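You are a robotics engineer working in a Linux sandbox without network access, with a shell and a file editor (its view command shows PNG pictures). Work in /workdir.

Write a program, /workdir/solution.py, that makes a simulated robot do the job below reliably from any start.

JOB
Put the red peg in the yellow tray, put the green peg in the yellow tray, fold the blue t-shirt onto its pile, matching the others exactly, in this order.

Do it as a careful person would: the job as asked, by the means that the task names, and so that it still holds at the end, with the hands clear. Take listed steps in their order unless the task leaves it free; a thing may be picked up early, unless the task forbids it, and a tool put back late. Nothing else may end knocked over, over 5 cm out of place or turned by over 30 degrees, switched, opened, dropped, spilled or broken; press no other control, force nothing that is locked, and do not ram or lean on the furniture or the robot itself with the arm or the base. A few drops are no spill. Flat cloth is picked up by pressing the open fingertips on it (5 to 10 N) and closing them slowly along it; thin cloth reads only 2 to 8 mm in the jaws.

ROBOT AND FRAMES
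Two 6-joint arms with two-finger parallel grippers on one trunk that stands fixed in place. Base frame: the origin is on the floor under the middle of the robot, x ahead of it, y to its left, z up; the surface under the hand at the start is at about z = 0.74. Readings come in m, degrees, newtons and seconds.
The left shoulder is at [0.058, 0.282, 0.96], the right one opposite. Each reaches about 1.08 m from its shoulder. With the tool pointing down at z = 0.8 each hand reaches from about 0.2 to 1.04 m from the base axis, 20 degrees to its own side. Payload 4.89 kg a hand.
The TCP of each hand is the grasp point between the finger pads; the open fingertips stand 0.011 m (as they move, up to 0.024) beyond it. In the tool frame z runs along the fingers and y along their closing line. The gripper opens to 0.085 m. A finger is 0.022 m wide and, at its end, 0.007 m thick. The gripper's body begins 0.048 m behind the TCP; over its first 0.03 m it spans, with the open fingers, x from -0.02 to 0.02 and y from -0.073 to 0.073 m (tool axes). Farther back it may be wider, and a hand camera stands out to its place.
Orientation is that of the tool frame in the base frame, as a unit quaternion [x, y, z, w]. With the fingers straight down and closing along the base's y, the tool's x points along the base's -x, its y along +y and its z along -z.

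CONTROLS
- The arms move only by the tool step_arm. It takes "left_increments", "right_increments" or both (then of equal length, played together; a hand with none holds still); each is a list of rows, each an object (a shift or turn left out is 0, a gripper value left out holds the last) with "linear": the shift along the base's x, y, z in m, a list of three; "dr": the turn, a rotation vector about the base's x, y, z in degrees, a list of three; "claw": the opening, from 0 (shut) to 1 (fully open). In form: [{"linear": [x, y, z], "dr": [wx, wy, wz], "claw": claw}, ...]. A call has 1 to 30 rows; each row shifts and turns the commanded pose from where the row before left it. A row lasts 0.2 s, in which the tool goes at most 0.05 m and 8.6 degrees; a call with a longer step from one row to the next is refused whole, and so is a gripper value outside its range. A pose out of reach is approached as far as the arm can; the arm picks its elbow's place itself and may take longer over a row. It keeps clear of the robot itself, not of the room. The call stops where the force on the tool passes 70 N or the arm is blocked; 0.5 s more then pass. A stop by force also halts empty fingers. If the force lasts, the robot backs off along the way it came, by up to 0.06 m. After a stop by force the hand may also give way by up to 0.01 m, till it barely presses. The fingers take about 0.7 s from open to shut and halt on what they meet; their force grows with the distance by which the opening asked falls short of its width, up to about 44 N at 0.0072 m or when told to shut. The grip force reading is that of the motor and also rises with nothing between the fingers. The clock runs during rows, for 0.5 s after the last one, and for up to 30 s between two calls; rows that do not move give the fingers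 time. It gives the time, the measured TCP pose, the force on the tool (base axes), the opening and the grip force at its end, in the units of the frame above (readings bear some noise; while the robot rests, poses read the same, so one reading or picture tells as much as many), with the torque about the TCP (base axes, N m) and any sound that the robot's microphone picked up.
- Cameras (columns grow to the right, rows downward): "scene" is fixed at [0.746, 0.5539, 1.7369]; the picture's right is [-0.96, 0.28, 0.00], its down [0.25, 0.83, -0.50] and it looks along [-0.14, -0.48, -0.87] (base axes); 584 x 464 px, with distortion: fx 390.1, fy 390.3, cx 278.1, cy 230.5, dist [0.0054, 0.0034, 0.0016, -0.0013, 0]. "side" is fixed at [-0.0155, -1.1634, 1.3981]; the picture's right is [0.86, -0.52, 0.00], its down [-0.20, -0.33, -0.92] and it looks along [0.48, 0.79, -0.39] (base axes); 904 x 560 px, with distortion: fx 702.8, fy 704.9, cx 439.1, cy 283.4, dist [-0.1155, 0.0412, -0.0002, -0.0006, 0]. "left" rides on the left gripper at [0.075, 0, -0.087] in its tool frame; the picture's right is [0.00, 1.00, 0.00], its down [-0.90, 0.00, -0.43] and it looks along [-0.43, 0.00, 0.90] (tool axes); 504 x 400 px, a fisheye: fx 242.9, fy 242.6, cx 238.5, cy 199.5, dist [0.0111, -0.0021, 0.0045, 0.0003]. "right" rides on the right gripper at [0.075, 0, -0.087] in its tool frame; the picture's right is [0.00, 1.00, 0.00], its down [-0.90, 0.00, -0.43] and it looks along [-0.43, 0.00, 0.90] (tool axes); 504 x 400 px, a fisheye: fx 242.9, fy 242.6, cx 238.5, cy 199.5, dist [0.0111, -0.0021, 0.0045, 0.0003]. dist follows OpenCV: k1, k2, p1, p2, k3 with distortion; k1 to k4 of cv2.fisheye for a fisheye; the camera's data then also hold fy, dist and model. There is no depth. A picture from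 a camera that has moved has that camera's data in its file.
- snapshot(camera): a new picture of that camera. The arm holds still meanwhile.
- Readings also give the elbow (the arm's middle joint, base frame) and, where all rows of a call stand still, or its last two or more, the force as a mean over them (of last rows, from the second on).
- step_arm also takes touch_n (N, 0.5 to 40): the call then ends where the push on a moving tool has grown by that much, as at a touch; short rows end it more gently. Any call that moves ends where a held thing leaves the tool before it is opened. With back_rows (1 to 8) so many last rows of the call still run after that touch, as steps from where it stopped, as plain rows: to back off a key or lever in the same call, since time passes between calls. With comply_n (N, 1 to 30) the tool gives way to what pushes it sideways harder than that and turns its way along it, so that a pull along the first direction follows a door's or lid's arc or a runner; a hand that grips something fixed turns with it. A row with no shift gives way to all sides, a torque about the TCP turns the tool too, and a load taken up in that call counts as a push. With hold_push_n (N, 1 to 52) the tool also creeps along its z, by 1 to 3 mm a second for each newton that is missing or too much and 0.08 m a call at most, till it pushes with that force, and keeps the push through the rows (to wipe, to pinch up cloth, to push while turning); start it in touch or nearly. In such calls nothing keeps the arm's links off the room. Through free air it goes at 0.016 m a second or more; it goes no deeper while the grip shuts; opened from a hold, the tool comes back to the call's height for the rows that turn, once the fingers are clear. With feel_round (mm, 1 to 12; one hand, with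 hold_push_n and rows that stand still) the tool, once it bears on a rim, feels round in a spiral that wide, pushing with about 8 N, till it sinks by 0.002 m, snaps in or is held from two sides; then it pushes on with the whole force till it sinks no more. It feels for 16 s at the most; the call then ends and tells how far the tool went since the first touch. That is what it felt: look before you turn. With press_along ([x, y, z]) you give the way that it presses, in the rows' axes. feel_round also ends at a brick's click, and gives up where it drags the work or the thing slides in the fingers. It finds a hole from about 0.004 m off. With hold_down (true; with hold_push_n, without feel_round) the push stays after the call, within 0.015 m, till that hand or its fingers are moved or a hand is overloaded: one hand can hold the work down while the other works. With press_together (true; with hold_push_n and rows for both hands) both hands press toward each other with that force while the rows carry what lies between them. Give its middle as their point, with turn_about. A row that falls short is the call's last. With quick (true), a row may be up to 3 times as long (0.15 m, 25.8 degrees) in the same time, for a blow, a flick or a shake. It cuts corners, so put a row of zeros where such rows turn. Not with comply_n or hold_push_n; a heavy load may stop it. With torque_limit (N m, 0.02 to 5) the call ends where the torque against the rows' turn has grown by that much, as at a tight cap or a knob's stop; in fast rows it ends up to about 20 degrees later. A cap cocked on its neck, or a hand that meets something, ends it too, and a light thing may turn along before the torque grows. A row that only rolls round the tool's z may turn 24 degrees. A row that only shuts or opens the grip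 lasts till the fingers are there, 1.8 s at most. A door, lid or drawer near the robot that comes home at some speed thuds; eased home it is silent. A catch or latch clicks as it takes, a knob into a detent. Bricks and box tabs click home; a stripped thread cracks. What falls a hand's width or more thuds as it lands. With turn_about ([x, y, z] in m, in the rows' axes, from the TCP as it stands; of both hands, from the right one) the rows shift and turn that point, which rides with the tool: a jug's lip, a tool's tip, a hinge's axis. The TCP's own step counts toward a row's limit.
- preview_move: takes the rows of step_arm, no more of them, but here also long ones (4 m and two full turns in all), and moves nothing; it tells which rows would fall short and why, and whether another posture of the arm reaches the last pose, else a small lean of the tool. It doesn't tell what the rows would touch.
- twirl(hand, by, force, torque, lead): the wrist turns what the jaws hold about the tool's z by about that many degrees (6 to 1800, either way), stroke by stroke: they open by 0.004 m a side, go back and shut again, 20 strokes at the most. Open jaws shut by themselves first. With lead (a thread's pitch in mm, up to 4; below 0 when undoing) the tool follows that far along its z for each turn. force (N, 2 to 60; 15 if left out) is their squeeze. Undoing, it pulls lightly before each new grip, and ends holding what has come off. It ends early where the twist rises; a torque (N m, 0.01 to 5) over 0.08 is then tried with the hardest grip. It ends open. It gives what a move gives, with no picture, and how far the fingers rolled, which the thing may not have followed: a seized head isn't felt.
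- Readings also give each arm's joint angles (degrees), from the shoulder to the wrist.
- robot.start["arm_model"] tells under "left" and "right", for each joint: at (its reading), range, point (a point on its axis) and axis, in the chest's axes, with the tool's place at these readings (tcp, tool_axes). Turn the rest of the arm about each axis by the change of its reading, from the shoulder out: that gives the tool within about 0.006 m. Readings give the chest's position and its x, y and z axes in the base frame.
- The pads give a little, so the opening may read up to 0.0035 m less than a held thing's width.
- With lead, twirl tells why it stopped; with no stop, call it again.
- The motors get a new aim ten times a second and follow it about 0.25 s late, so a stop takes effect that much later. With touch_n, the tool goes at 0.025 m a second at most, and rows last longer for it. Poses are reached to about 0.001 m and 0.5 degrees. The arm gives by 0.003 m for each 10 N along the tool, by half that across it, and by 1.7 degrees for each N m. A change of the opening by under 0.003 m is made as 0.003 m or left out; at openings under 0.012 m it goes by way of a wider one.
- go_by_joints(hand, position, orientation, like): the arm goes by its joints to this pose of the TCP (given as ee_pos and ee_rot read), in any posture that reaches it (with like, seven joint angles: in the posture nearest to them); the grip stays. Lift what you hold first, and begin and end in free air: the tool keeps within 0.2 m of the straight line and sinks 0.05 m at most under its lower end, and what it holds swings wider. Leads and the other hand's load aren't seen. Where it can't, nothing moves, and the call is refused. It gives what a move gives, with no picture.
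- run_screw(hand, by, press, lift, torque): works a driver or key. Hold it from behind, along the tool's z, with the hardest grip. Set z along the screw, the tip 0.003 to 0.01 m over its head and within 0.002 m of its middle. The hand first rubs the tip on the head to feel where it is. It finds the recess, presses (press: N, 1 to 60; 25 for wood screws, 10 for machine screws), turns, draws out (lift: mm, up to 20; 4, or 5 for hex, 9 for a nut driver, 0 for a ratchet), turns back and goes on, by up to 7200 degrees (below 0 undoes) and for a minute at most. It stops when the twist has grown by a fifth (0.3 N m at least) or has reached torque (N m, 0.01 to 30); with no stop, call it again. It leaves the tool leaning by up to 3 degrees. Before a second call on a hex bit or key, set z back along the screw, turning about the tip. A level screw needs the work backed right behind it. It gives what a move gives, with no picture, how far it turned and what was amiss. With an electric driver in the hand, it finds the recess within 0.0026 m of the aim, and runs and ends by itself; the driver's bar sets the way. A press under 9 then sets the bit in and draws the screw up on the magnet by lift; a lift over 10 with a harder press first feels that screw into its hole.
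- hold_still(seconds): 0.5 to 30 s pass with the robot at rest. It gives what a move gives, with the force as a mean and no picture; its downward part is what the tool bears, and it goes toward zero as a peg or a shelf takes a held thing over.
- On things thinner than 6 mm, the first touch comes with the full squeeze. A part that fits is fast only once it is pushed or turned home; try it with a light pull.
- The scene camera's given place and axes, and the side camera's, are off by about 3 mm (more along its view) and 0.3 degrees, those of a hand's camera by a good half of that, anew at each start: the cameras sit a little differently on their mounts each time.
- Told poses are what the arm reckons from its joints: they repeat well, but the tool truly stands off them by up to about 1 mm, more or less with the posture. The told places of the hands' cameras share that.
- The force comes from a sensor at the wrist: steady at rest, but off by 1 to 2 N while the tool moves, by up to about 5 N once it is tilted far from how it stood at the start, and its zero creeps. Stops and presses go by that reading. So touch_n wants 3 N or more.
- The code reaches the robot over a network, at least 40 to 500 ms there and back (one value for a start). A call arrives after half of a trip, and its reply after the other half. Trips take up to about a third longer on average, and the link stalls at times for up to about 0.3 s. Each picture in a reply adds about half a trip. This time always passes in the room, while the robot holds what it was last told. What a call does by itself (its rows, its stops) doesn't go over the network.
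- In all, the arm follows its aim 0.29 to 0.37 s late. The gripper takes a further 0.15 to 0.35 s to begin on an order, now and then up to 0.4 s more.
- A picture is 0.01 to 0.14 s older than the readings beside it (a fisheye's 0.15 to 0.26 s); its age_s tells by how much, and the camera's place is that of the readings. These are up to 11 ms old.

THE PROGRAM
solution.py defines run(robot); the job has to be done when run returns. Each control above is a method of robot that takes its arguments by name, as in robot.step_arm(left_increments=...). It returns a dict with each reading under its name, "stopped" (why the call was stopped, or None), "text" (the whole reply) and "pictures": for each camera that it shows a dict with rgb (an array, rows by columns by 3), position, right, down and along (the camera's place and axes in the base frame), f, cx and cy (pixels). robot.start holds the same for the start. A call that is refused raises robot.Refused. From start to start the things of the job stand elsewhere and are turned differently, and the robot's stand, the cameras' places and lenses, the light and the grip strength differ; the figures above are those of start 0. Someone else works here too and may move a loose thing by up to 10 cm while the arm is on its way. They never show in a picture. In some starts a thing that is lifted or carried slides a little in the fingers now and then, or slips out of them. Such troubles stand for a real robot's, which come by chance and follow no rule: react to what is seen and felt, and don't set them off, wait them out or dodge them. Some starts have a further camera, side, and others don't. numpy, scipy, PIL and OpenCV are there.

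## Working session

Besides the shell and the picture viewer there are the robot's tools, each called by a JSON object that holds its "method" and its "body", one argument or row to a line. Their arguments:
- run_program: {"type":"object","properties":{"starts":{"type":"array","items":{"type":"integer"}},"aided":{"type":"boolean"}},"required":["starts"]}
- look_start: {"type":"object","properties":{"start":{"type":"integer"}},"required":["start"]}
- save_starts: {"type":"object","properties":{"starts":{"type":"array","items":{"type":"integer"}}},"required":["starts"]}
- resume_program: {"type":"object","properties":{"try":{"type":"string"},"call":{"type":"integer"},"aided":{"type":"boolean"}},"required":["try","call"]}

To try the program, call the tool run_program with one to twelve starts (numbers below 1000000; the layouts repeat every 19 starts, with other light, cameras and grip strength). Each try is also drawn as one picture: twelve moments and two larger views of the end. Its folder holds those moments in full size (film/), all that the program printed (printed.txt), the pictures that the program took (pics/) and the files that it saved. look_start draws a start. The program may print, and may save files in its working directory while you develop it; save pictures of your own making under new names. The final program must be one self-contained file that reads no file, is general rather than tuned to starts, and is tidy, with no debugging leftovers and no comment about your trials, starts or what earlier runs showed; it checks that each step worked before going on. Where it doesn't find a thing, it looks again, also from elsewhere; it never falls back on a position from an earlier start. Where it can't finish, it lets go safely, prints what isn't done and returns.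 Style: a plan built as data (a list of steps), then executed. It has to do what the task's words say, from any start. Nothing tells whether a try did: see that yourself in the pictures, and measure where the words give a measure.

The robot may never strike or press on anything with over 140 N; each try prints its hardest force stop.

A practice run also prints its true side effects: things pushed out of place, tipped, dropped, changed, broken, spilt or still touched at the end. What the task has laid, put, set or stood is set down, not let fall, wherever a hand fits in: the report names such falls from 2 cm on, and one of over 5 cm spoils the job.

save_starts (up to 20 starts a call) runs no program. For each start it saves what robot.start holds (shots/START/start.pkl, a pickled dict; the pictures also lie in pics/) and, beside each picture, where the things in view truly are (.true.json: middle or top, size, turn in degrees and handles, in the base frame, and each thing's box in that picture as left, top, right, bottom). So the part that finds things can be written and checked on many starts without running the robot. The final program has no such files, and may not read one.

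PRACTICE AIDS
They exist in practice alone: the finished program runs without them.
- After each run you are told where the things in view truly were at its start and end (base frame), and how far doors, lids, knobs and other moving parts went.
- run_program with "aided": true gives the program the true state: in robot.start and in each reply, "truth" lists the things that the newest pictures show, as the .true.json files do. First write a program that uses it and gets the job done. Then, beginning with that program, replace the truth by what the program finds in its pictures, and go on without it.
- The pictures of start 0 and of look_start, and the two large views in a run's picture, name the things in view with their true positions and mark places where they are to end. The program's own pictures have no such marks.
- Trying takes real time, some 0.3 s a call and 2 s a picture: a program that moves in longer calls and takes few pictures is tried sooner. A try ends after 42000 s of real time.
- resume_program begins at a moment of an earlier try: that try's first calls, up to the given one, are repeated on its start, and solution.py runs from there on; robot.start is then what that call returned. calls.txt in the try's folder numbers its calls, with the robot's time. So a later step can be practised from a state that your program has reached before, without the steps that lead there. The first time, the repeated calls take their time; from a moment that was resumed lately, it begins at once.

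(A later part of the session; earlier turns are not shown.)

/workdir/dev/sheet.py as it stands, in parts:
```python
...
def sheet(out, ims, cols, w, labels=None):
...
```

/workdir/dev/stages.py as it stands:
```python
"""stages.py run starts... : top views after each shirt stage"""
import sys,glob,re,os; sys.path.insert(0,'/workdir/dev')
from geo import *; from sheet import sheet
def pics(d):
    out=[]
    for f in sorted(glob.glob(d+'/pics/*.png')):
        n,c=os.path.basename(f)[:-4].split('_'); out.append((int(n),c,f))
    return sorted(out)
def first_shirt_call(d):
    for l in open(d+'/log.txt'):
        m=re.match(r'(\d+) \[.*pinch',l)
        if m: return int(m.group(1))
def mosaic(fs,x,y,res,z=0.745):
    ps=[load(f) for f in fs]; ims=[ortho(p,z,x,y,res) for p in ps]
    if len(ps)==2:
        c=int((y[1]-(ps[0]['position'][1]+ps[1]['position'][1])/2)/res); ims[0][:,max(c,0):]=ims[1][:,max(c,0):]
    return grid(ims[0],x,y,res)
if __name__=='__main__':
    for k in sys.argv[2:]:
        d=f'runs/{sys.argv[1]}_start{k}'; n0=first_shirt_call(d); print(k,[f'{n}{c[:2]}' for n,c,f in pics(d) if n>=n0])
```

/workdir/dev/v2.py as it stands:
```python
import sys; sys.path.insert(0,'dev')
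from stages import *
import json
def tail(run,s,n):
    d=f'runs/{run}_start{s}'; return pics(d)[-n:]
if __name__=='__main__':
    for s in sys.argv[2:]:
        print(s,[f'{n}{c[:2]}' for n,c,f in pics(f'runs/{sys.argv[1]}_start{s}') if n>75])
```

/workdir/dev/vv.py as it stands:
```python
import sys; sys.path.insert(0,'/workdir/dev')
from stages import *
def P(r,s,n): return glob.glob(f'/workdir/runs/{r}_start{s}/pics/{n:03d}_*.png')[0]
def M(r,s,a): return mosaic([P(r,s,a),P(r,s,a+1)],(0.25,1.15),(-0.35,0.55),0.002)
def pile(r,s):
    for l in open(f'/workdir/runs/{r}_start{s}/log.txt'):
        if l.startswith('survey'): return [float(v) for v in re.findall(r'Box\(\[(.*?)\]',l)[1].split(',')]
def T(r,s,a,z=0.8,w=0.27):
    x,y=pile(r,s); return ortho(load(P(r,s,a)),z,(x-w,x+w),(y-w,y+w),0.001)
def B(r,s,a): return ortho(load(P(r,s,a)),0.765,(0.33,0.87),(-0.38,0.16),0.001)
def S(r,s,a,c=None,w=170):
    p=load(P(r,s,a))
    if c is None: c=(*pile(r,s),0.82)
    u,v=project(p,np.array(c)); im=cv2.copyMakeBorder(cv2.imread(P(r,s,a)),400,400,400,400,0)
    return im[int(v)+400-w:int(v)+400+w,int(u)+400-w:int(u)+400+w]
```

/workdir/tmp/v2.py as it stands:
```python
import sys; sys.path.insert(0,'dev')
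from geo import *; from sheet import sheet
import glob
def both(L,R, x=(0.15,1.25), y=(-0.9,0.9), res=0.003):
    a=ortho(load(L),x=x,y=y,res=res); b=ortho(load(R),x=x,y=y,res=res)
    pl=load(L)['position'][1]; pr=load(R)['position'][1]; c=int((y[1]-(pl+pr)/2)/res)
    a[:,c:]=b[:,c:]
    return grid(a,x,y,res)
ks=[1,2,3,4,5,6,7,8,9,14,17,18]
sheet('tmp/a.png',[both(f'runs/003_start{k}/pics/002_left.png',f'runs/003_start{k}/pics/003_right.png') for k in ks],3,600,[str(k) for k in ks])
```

View /tmp/a.png

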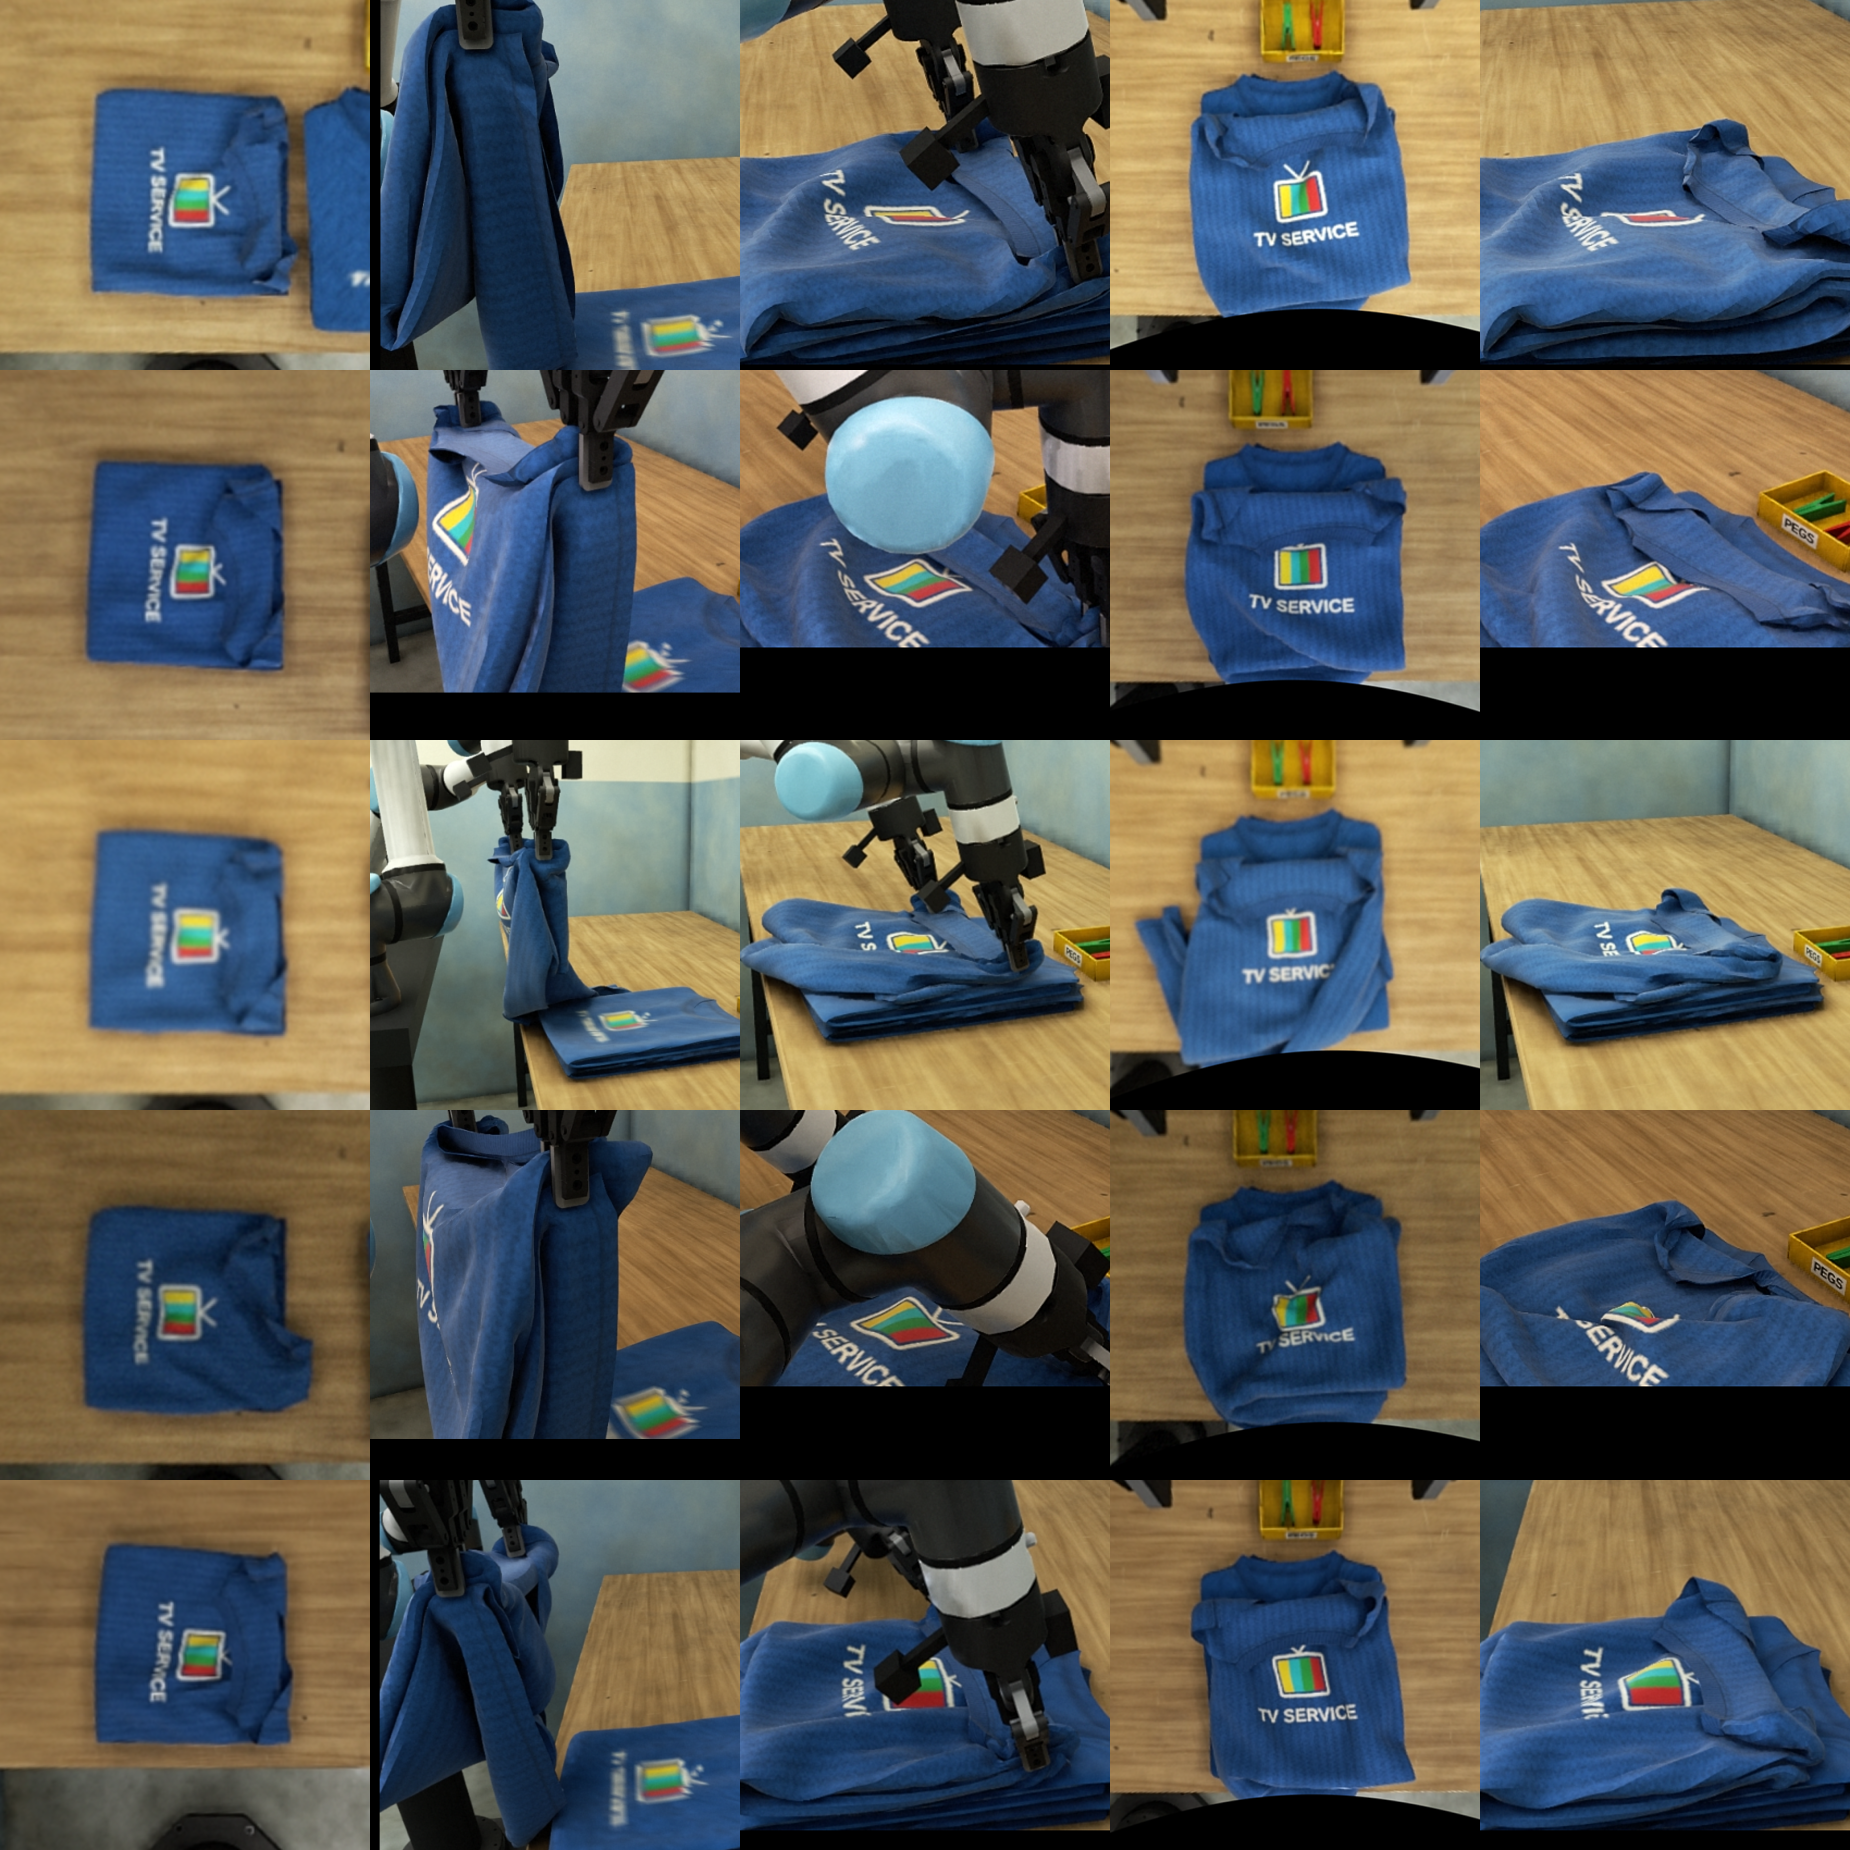

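```bash
cd /workdir; cat > dev/v1.py <<'E'
from vv import *
r='013'; ims=[]
ims+=[T(r,10,a) for a in (160,165,173)]+[S(r,10,174)]+[T(r,9,147)]
ims+=[T(r,11,a) for a in (150,156,166)]+[S(r,11,151)]+[S(r,9,148)]
ims+=[S(r,8,161),T(r,8,164),T(r,8,174),T(r,14,184),T(r,14,190)]
sheet('/tmp/a.png',ims,5,370)
E
rm -f /tmp/a.png; python3 dev/v1.py; for s in 10 11 8 14; do echo == $s; sed -n '/STAGE flatten/,$p' runs/013_start$s/log.txt | grep -v "snap\|     T \|look_at" | cut -c1-220 | sed 's/| l .* | r/| r/'; done
```

```text
== 10
STAGE flatten_collar
   on pile [-0.187 -0.162] [0.163 0.152] neck [ 0.177 -0.015]
   stroke 0 0.024 40
126 [stroke<flatten_collar] t=255.7 rows=5 wall=4 stop=None | r [0.537, -0.428, 0.892] Fz 2.9 w 0.0853 ff 0.0
127 [stroke<flatten_collar] t=259.7 rows=16 wall=35 stop=None | r [0.732, -0.421, 0.89] Fz 1.5 w 0.0853 ff 0.1
   on pile [-0.188 -0.162] [0.161 0.151] neck [ 0.176 -0.016]
   stroke 0 0.015 40
131 [stroke<flatten_collar] t=264.2 rows=6 wall=5 stop=None | r [0.538, -0.428, 0.882] Fz 2.8 w 0.0853 ff 0.0
132 [stroke<flatten_collar] t=268.2 rows=16 wall=101 stop=None | r [0.734, -0.421, 0.881] Fz 2.3 w 0.0853 ff 0.0
   on pile [-0.183 -0.148] [0.184 0.151] neck [ 0.307 -0.01 ]
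   stroke 0.085 0.015 40
136 [stroke<flatten_collar] t=272.8 rows=6 wall=6 stop=None | r [0.536, -0.343, 0.882] Fz 2.2 w 0.0853 ff 0.0
137 [stroke<flatten_collar] t=276.7 rows=16 wall=58 stop=None | r [0.731, -0.336, 0.881] Fz 1.6 w 0.0853 ff 0.1
   stroke -0.085 0.015 40
138 [stroke<flatten_collar] t=278.7 rows=6 wall=5 stop=None | r [0.542, -0.513, 0.881] Fz 2.1 w 0.0853 ff 0.0
139 [stroke<flatten_collar] t=282.7 rows=16 wall=101 stop=None | r [0.736, -0.506, 0.881] Fz 1.7 w 0.0853 ff 0.0
   note failed TypeError("unsupported operand type(s) for -: 'NoneType' and 'float'")
== 11
STAGE flatten_collar
   on pile [-0.185 -0.159] [0.162 0.159] neck [ 0.174 -0.015]
   stroke 0.085 0.02 0
115 [stroke<flatten_collar] t=272.6 rows=6 wall=5 stop=None | r [0.483, -0.446, 0.88] Fz 1.0 w 0.0851 ff 0.0
116 [stroke<flatten_collar] t=276.8 rows=16 wall=73 stop=None | r [0.678, -0.446, 0.88] Fz 0.1 w 0.0851 ff 0.1
   stroke -0.085 0.02 0
117 [stroke<flatten_collar] t=280.0 rows=6 wall=8 stop=None | r [0.482, -0.616, 0.88] Fz 0.8 w 0.0851 ff 0.1
118 [stroke<flatten_collar] t=284.2 rows=16 wall=95 stop=None | r [0.678, -0.615, 0.88] Fz 0.0 w 0.0848 ff 0.0
   on pile [-0.186 -0.169] [0.205 0.15 ] neck [ 0.297 -0.039]
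   stroke 0 0.012 0
122 [stroke<flatten_collar] t=290.1 rows=6 wall=4 stop=None | r [0.483, -0.53, 0.872] Fz 1.4 w 0.0851 ff 0.1
123 [stroke<flatten_collar] t=294.4 rows=16 wall=95 stop=None | r [0.678, -0.53, 0.872] Fz 0.3 w 0.0851 ff 0.1
   note failed TypeError("unsupported operand type(s) for -: 'NoneType' and 'float'")
127 [flatten_collar] t=299.6 rows=3 wall=4 stop=None | r [0.609, -0.58, 1.0] Fz 1.2 w 0.0851 ff 0.1
128 [flatten_collar] t=304.8 rows=16 wall=28 stop=None | r [0.609, -0.58, 1.0] Fz 0.5 w 0.0851 ff 0.0
129 [flatten_collar] t=307.5 rows=1 wall=52 stop=stopped in row 1 (left hand): the force on the tool changed by as much as was asked; the commanded pose now lies on the row's line, as far along as the tool got | l [0.413
   SHORT 0.017 
   stroke 0 0.008 0
130 [stroke<flatten_collar] t=309.3 rows=4 wall=46 stop=None | r [0.481, -0.529, 0.869] Fz 0.6 w 0.0851 ff 0.0
131 [stroke<flatten_collar] t=313.3 rows=15 wall=124 stop=None | r [0.674, -0.53, 0.865] Fz -2.6 w 0.0844 ff 0.2
132 [flatten_collar] t=316.2 rows=5 wall=78 stop=None | r [0.676, -0.53, 0.868] Fz 1.1 w 0.0851 ff 0.1
   on pile [-0.165 -0.169] [0.276 0.138] neck [ 0.122 -0.004]
== 8
STAGE flatten_collar
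   on pile [-0.195 -0.135] [0.162 0.229] neck [0.179 0.005]
   pinch {'right': ([0.588, -0.54], 94, 0)}
127 [pinch<flatten_collar] t=256.5 rows=12 wall=8 stop=None | r [0.59, -0.538, 0.86] Fz -0.2 w 0.0503 ff 0.1
128 [pinch<flatten_collar] t=259.1 rows=4 wall=36 stop=None | r [0.591, -0.538, 0.819] Fz 0.0 w 0.0 ff 33.5
129 [flatten_collar] t=261.7 rows=8 wall=11 stop=None | r [0.715, -0.529, 0.82] Fz -0.5 w 0.0 ff 33.0
131 [release<flatten_collar] t=264.0 rows=3 wall=5 stop=None | r [0.715, -0.53, 0.89] Fz -0.6 w 0.0401 ff 0.1
   on pile [-0.193 -0.136] [0.162 0.229] neck [0.179 0.005]
135 [flatten_collar] t=269.0 rows=3 wall=3 stop=None | r [0.663, -0.583, 1.001] Fz 0.4 w 0.0853 ff 0.1
136 [flatten_collar] t=273.0 rows=16 wall=10 stop=None | r [0.663, -0.583, 1.001] Fz -0.2 w 0.0853 ff 0.1
137 [flatten_collar] t=275.3 rows=1 wall=53 stop=stopped in row 1 (left hand): the force on the tool changed by as much as was asked; the commanded pose now lies on the row's line, as far along as the tool got | l [0.453
   SHORT 0.019 
   stroke 0 0.008 0
138 [stroke<flatten_collar] t=276.9 rows=4 wall=51 stop=None | r [0.524, -0.545, 0.869] Fz -0.3 w 0.0853 ff 0.1
139 [stroke<flatten_collar] t=280.8 rows=15 wall=134 stop=stopped in row 15 (right hand): the force on the tool passed its limit at 71 N (the readings are from after the stop); the commanded pose is now the measured one 
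   SHORT 0.043 
140 [flatten_collar] t=282.6 rows=5 wall=55 stop=None | r [0.698, -0.529, 0.841] Fz -0.5 w 0.0853 ff 0.0
   on pile [-0.174 -0.131] [0.189 0.229] neck [0.191 0.047]
== 14
STAGE flatten_collar
   on pile [-0.19  -0.167] [0.163 0.148] neck [ 0.178 -0.017]
   stroke 0.085 0.02 50
148 [stroke<flatten_collar] t=263.2 rows=6 wall=4 stop=None | r [0.619, -0.497, 0.884] Fz 1.0 w 0.0848 ff 0.0
149 [stroke<flatten_collar] t=267.0 rows=16 wall=84 stop=None | r [0.814, -0.49, 0.884] Fz 0.7 w 0.0848 ff 0.0
   stroke -0.085 0.02 50
150 [stroke<flatten_collar] t=269.0 rows=6 wall=5 stop=None | r [0.625, -0.667, 0.884] Fz 1.1 w 0.0848 ff 0.1
151 [stroke<flatten_collar] t=272.9 rows=16 wall=105 stop=None | r [0.82, -0.66, 0.884] Fz 0.6 w 0.0848 ff 0.0
   on pile [-0.189 -0.165] [0.168 0.137] neck [ 0.249 -0.015]
   stroke 0 0.012 50
155 [stroke<flatten_collar] t=277.7 rows=6 wall=5 stop=None | r [0.623, -0.582, 0.876] Fz 1.0 w 0.0848 ff 0.2
156 [stroke<flatten_collar] t=282.4 rows=16 wall=128 stop=None | r [0.817, -0.574, 0.876] Fz 0.7 w 0.0848 ff 0.2
   on pile [-0.187 -0.149] [0.222 0.135] neck [ 0.381 -0.021]
```

View /tmp/a.png

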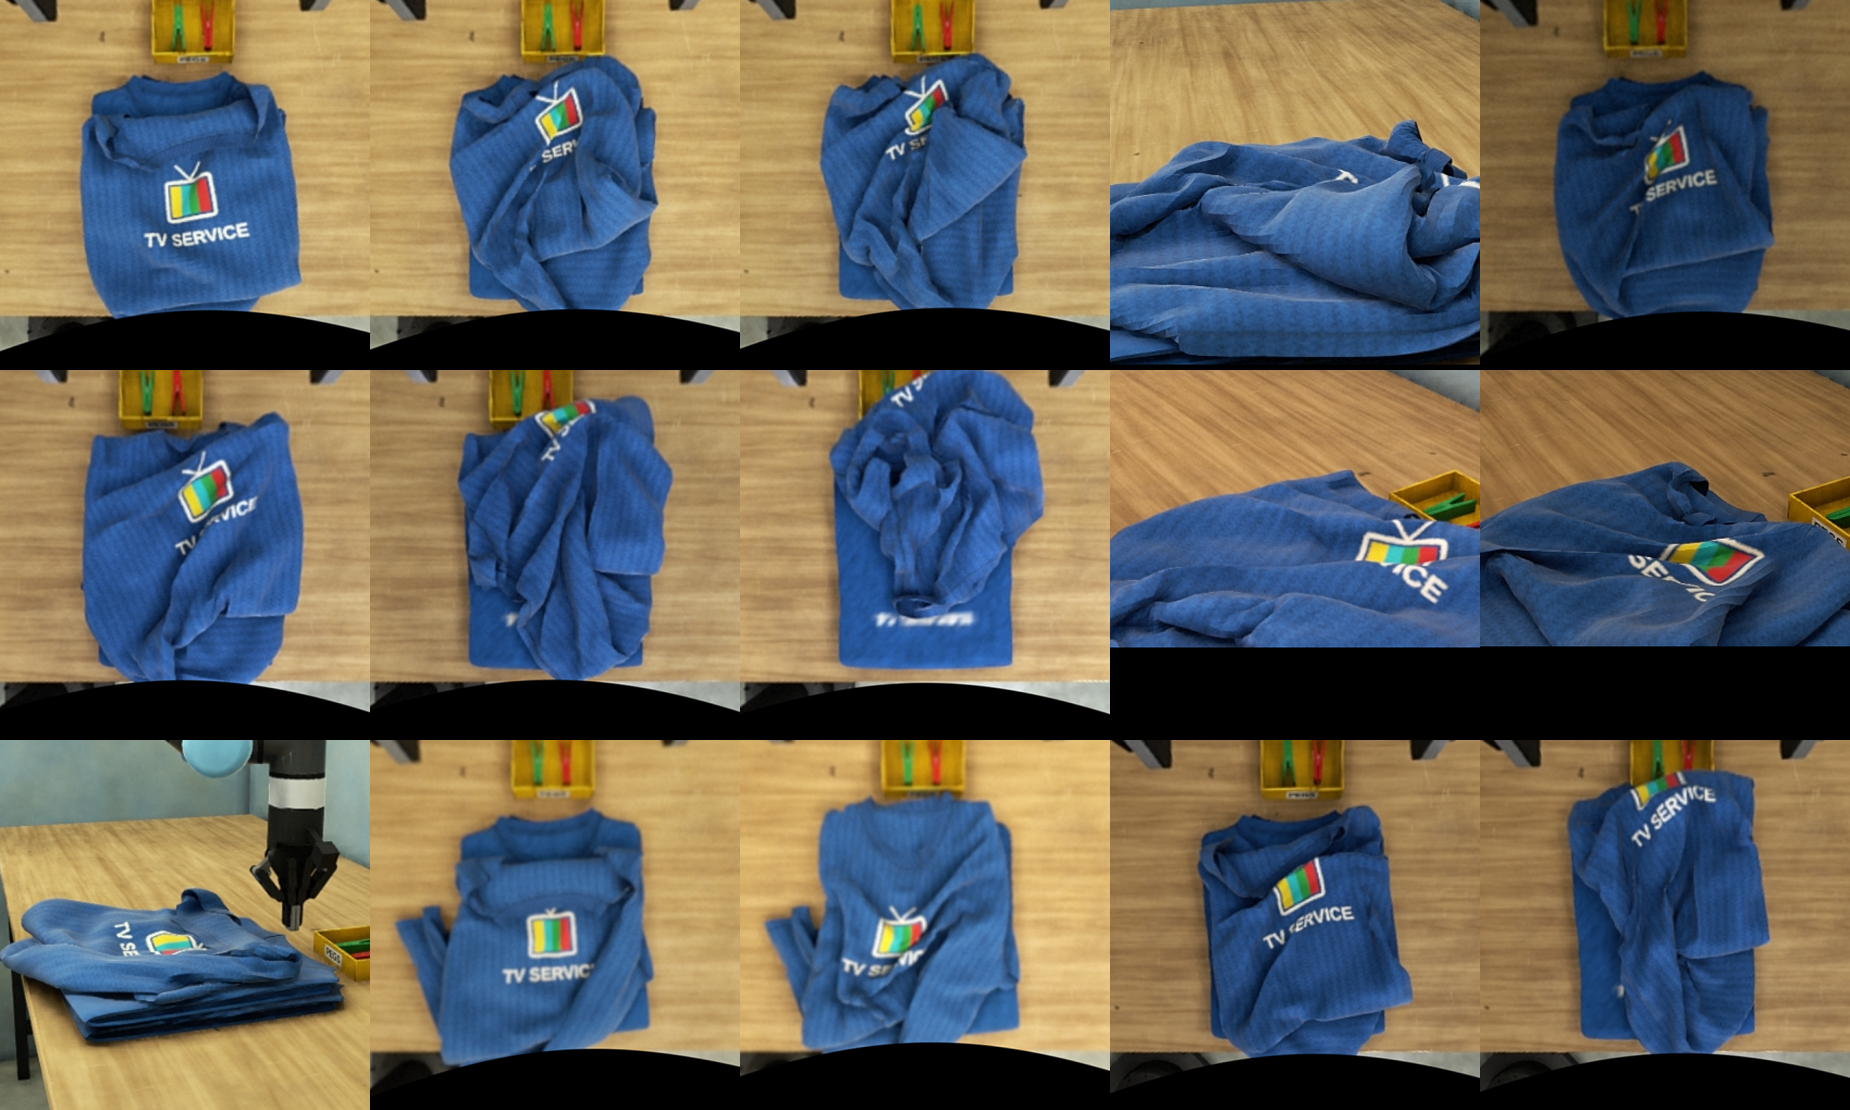

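```bash
cd /workdir
cat > dev/v1.py <<'E'
from vv import *
r='012'; ims=[]
for s,a in ((1,(144,148,152,155)),(4,(146,151,155,158)),(0,(155,159,162,165))):
    x,y=pile(r,s)
    ims+=[S(r,s,a[0],(.55,-.1,.95),170),S(r,s,a[1],(x+.1,y,.95),210),S(r,s,a[2]),T(r,s,a[3])]
sheet('/tmp/a.png',ims,4,420)
E
rm -f /tmp/a.png; python3 dev/v1.py; python3 dev/v2.py 012 5 13 | rev | cut -c1-200 | rev
```

```text
bash: rev: command not found
bash: rev: command not found
Exception ignored on flushing sys.stdout:
BrokenPipeError: [Errno 32] Broken pipe
```

View /tmp/a.png

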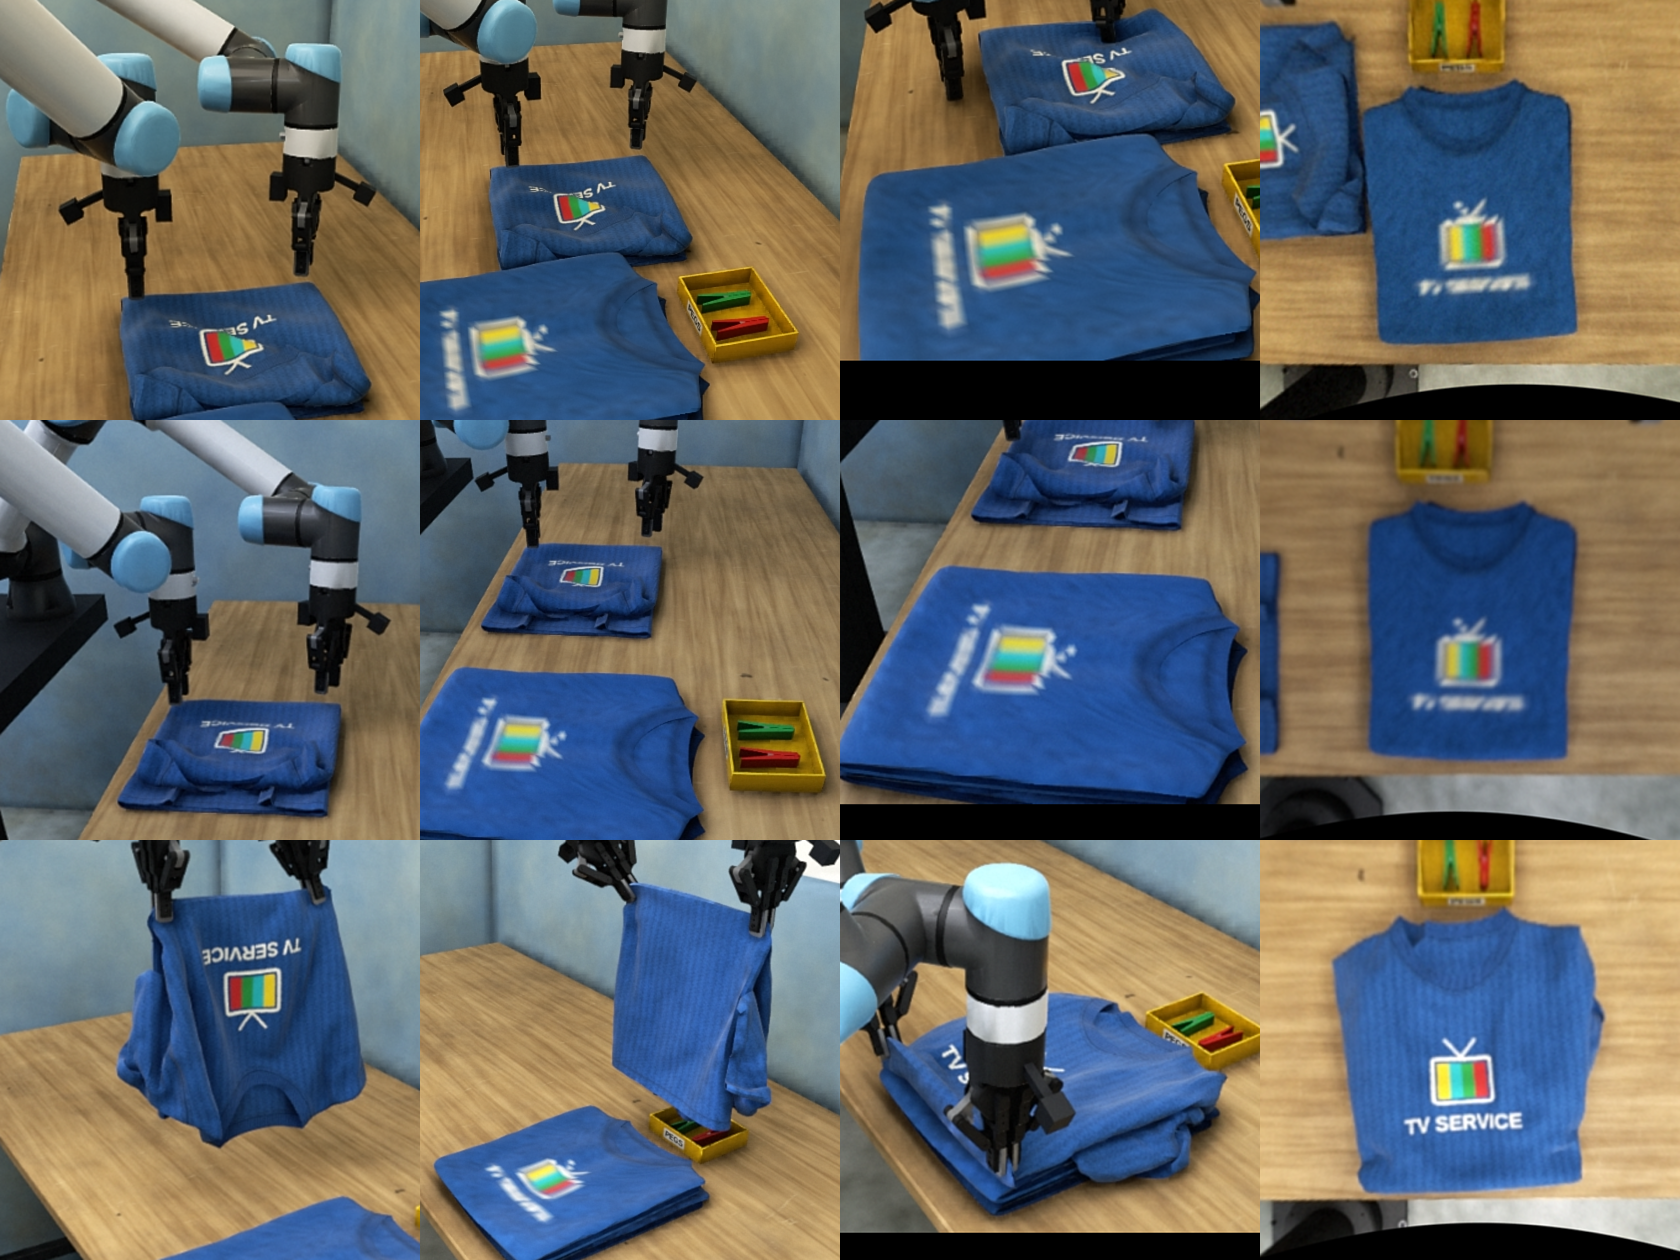

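```bash
cd /workdir && ls && ls dev
```

```text
dev
pics
runs
shots
solution.py
start0
tmp
build.sh
dry.py
e1.py
e2.py
e3.py
e3_full.py
e4.py
e5.py
e6.py
e7.py
e8.py
e_pegs.py
geo.py
kin.py
lib0.py
montage0.py
p0_dev.py
p1_base.py
p2_see.py
p2b_shape.py
p3_pegs.py
p4_shirt.py
p4_shirt_010.txt
p4_shirt_011.txt
p4_shirt_012.txt
sheet.py
stages.py
t1.py
v1.py
v2.py
vv.py
```

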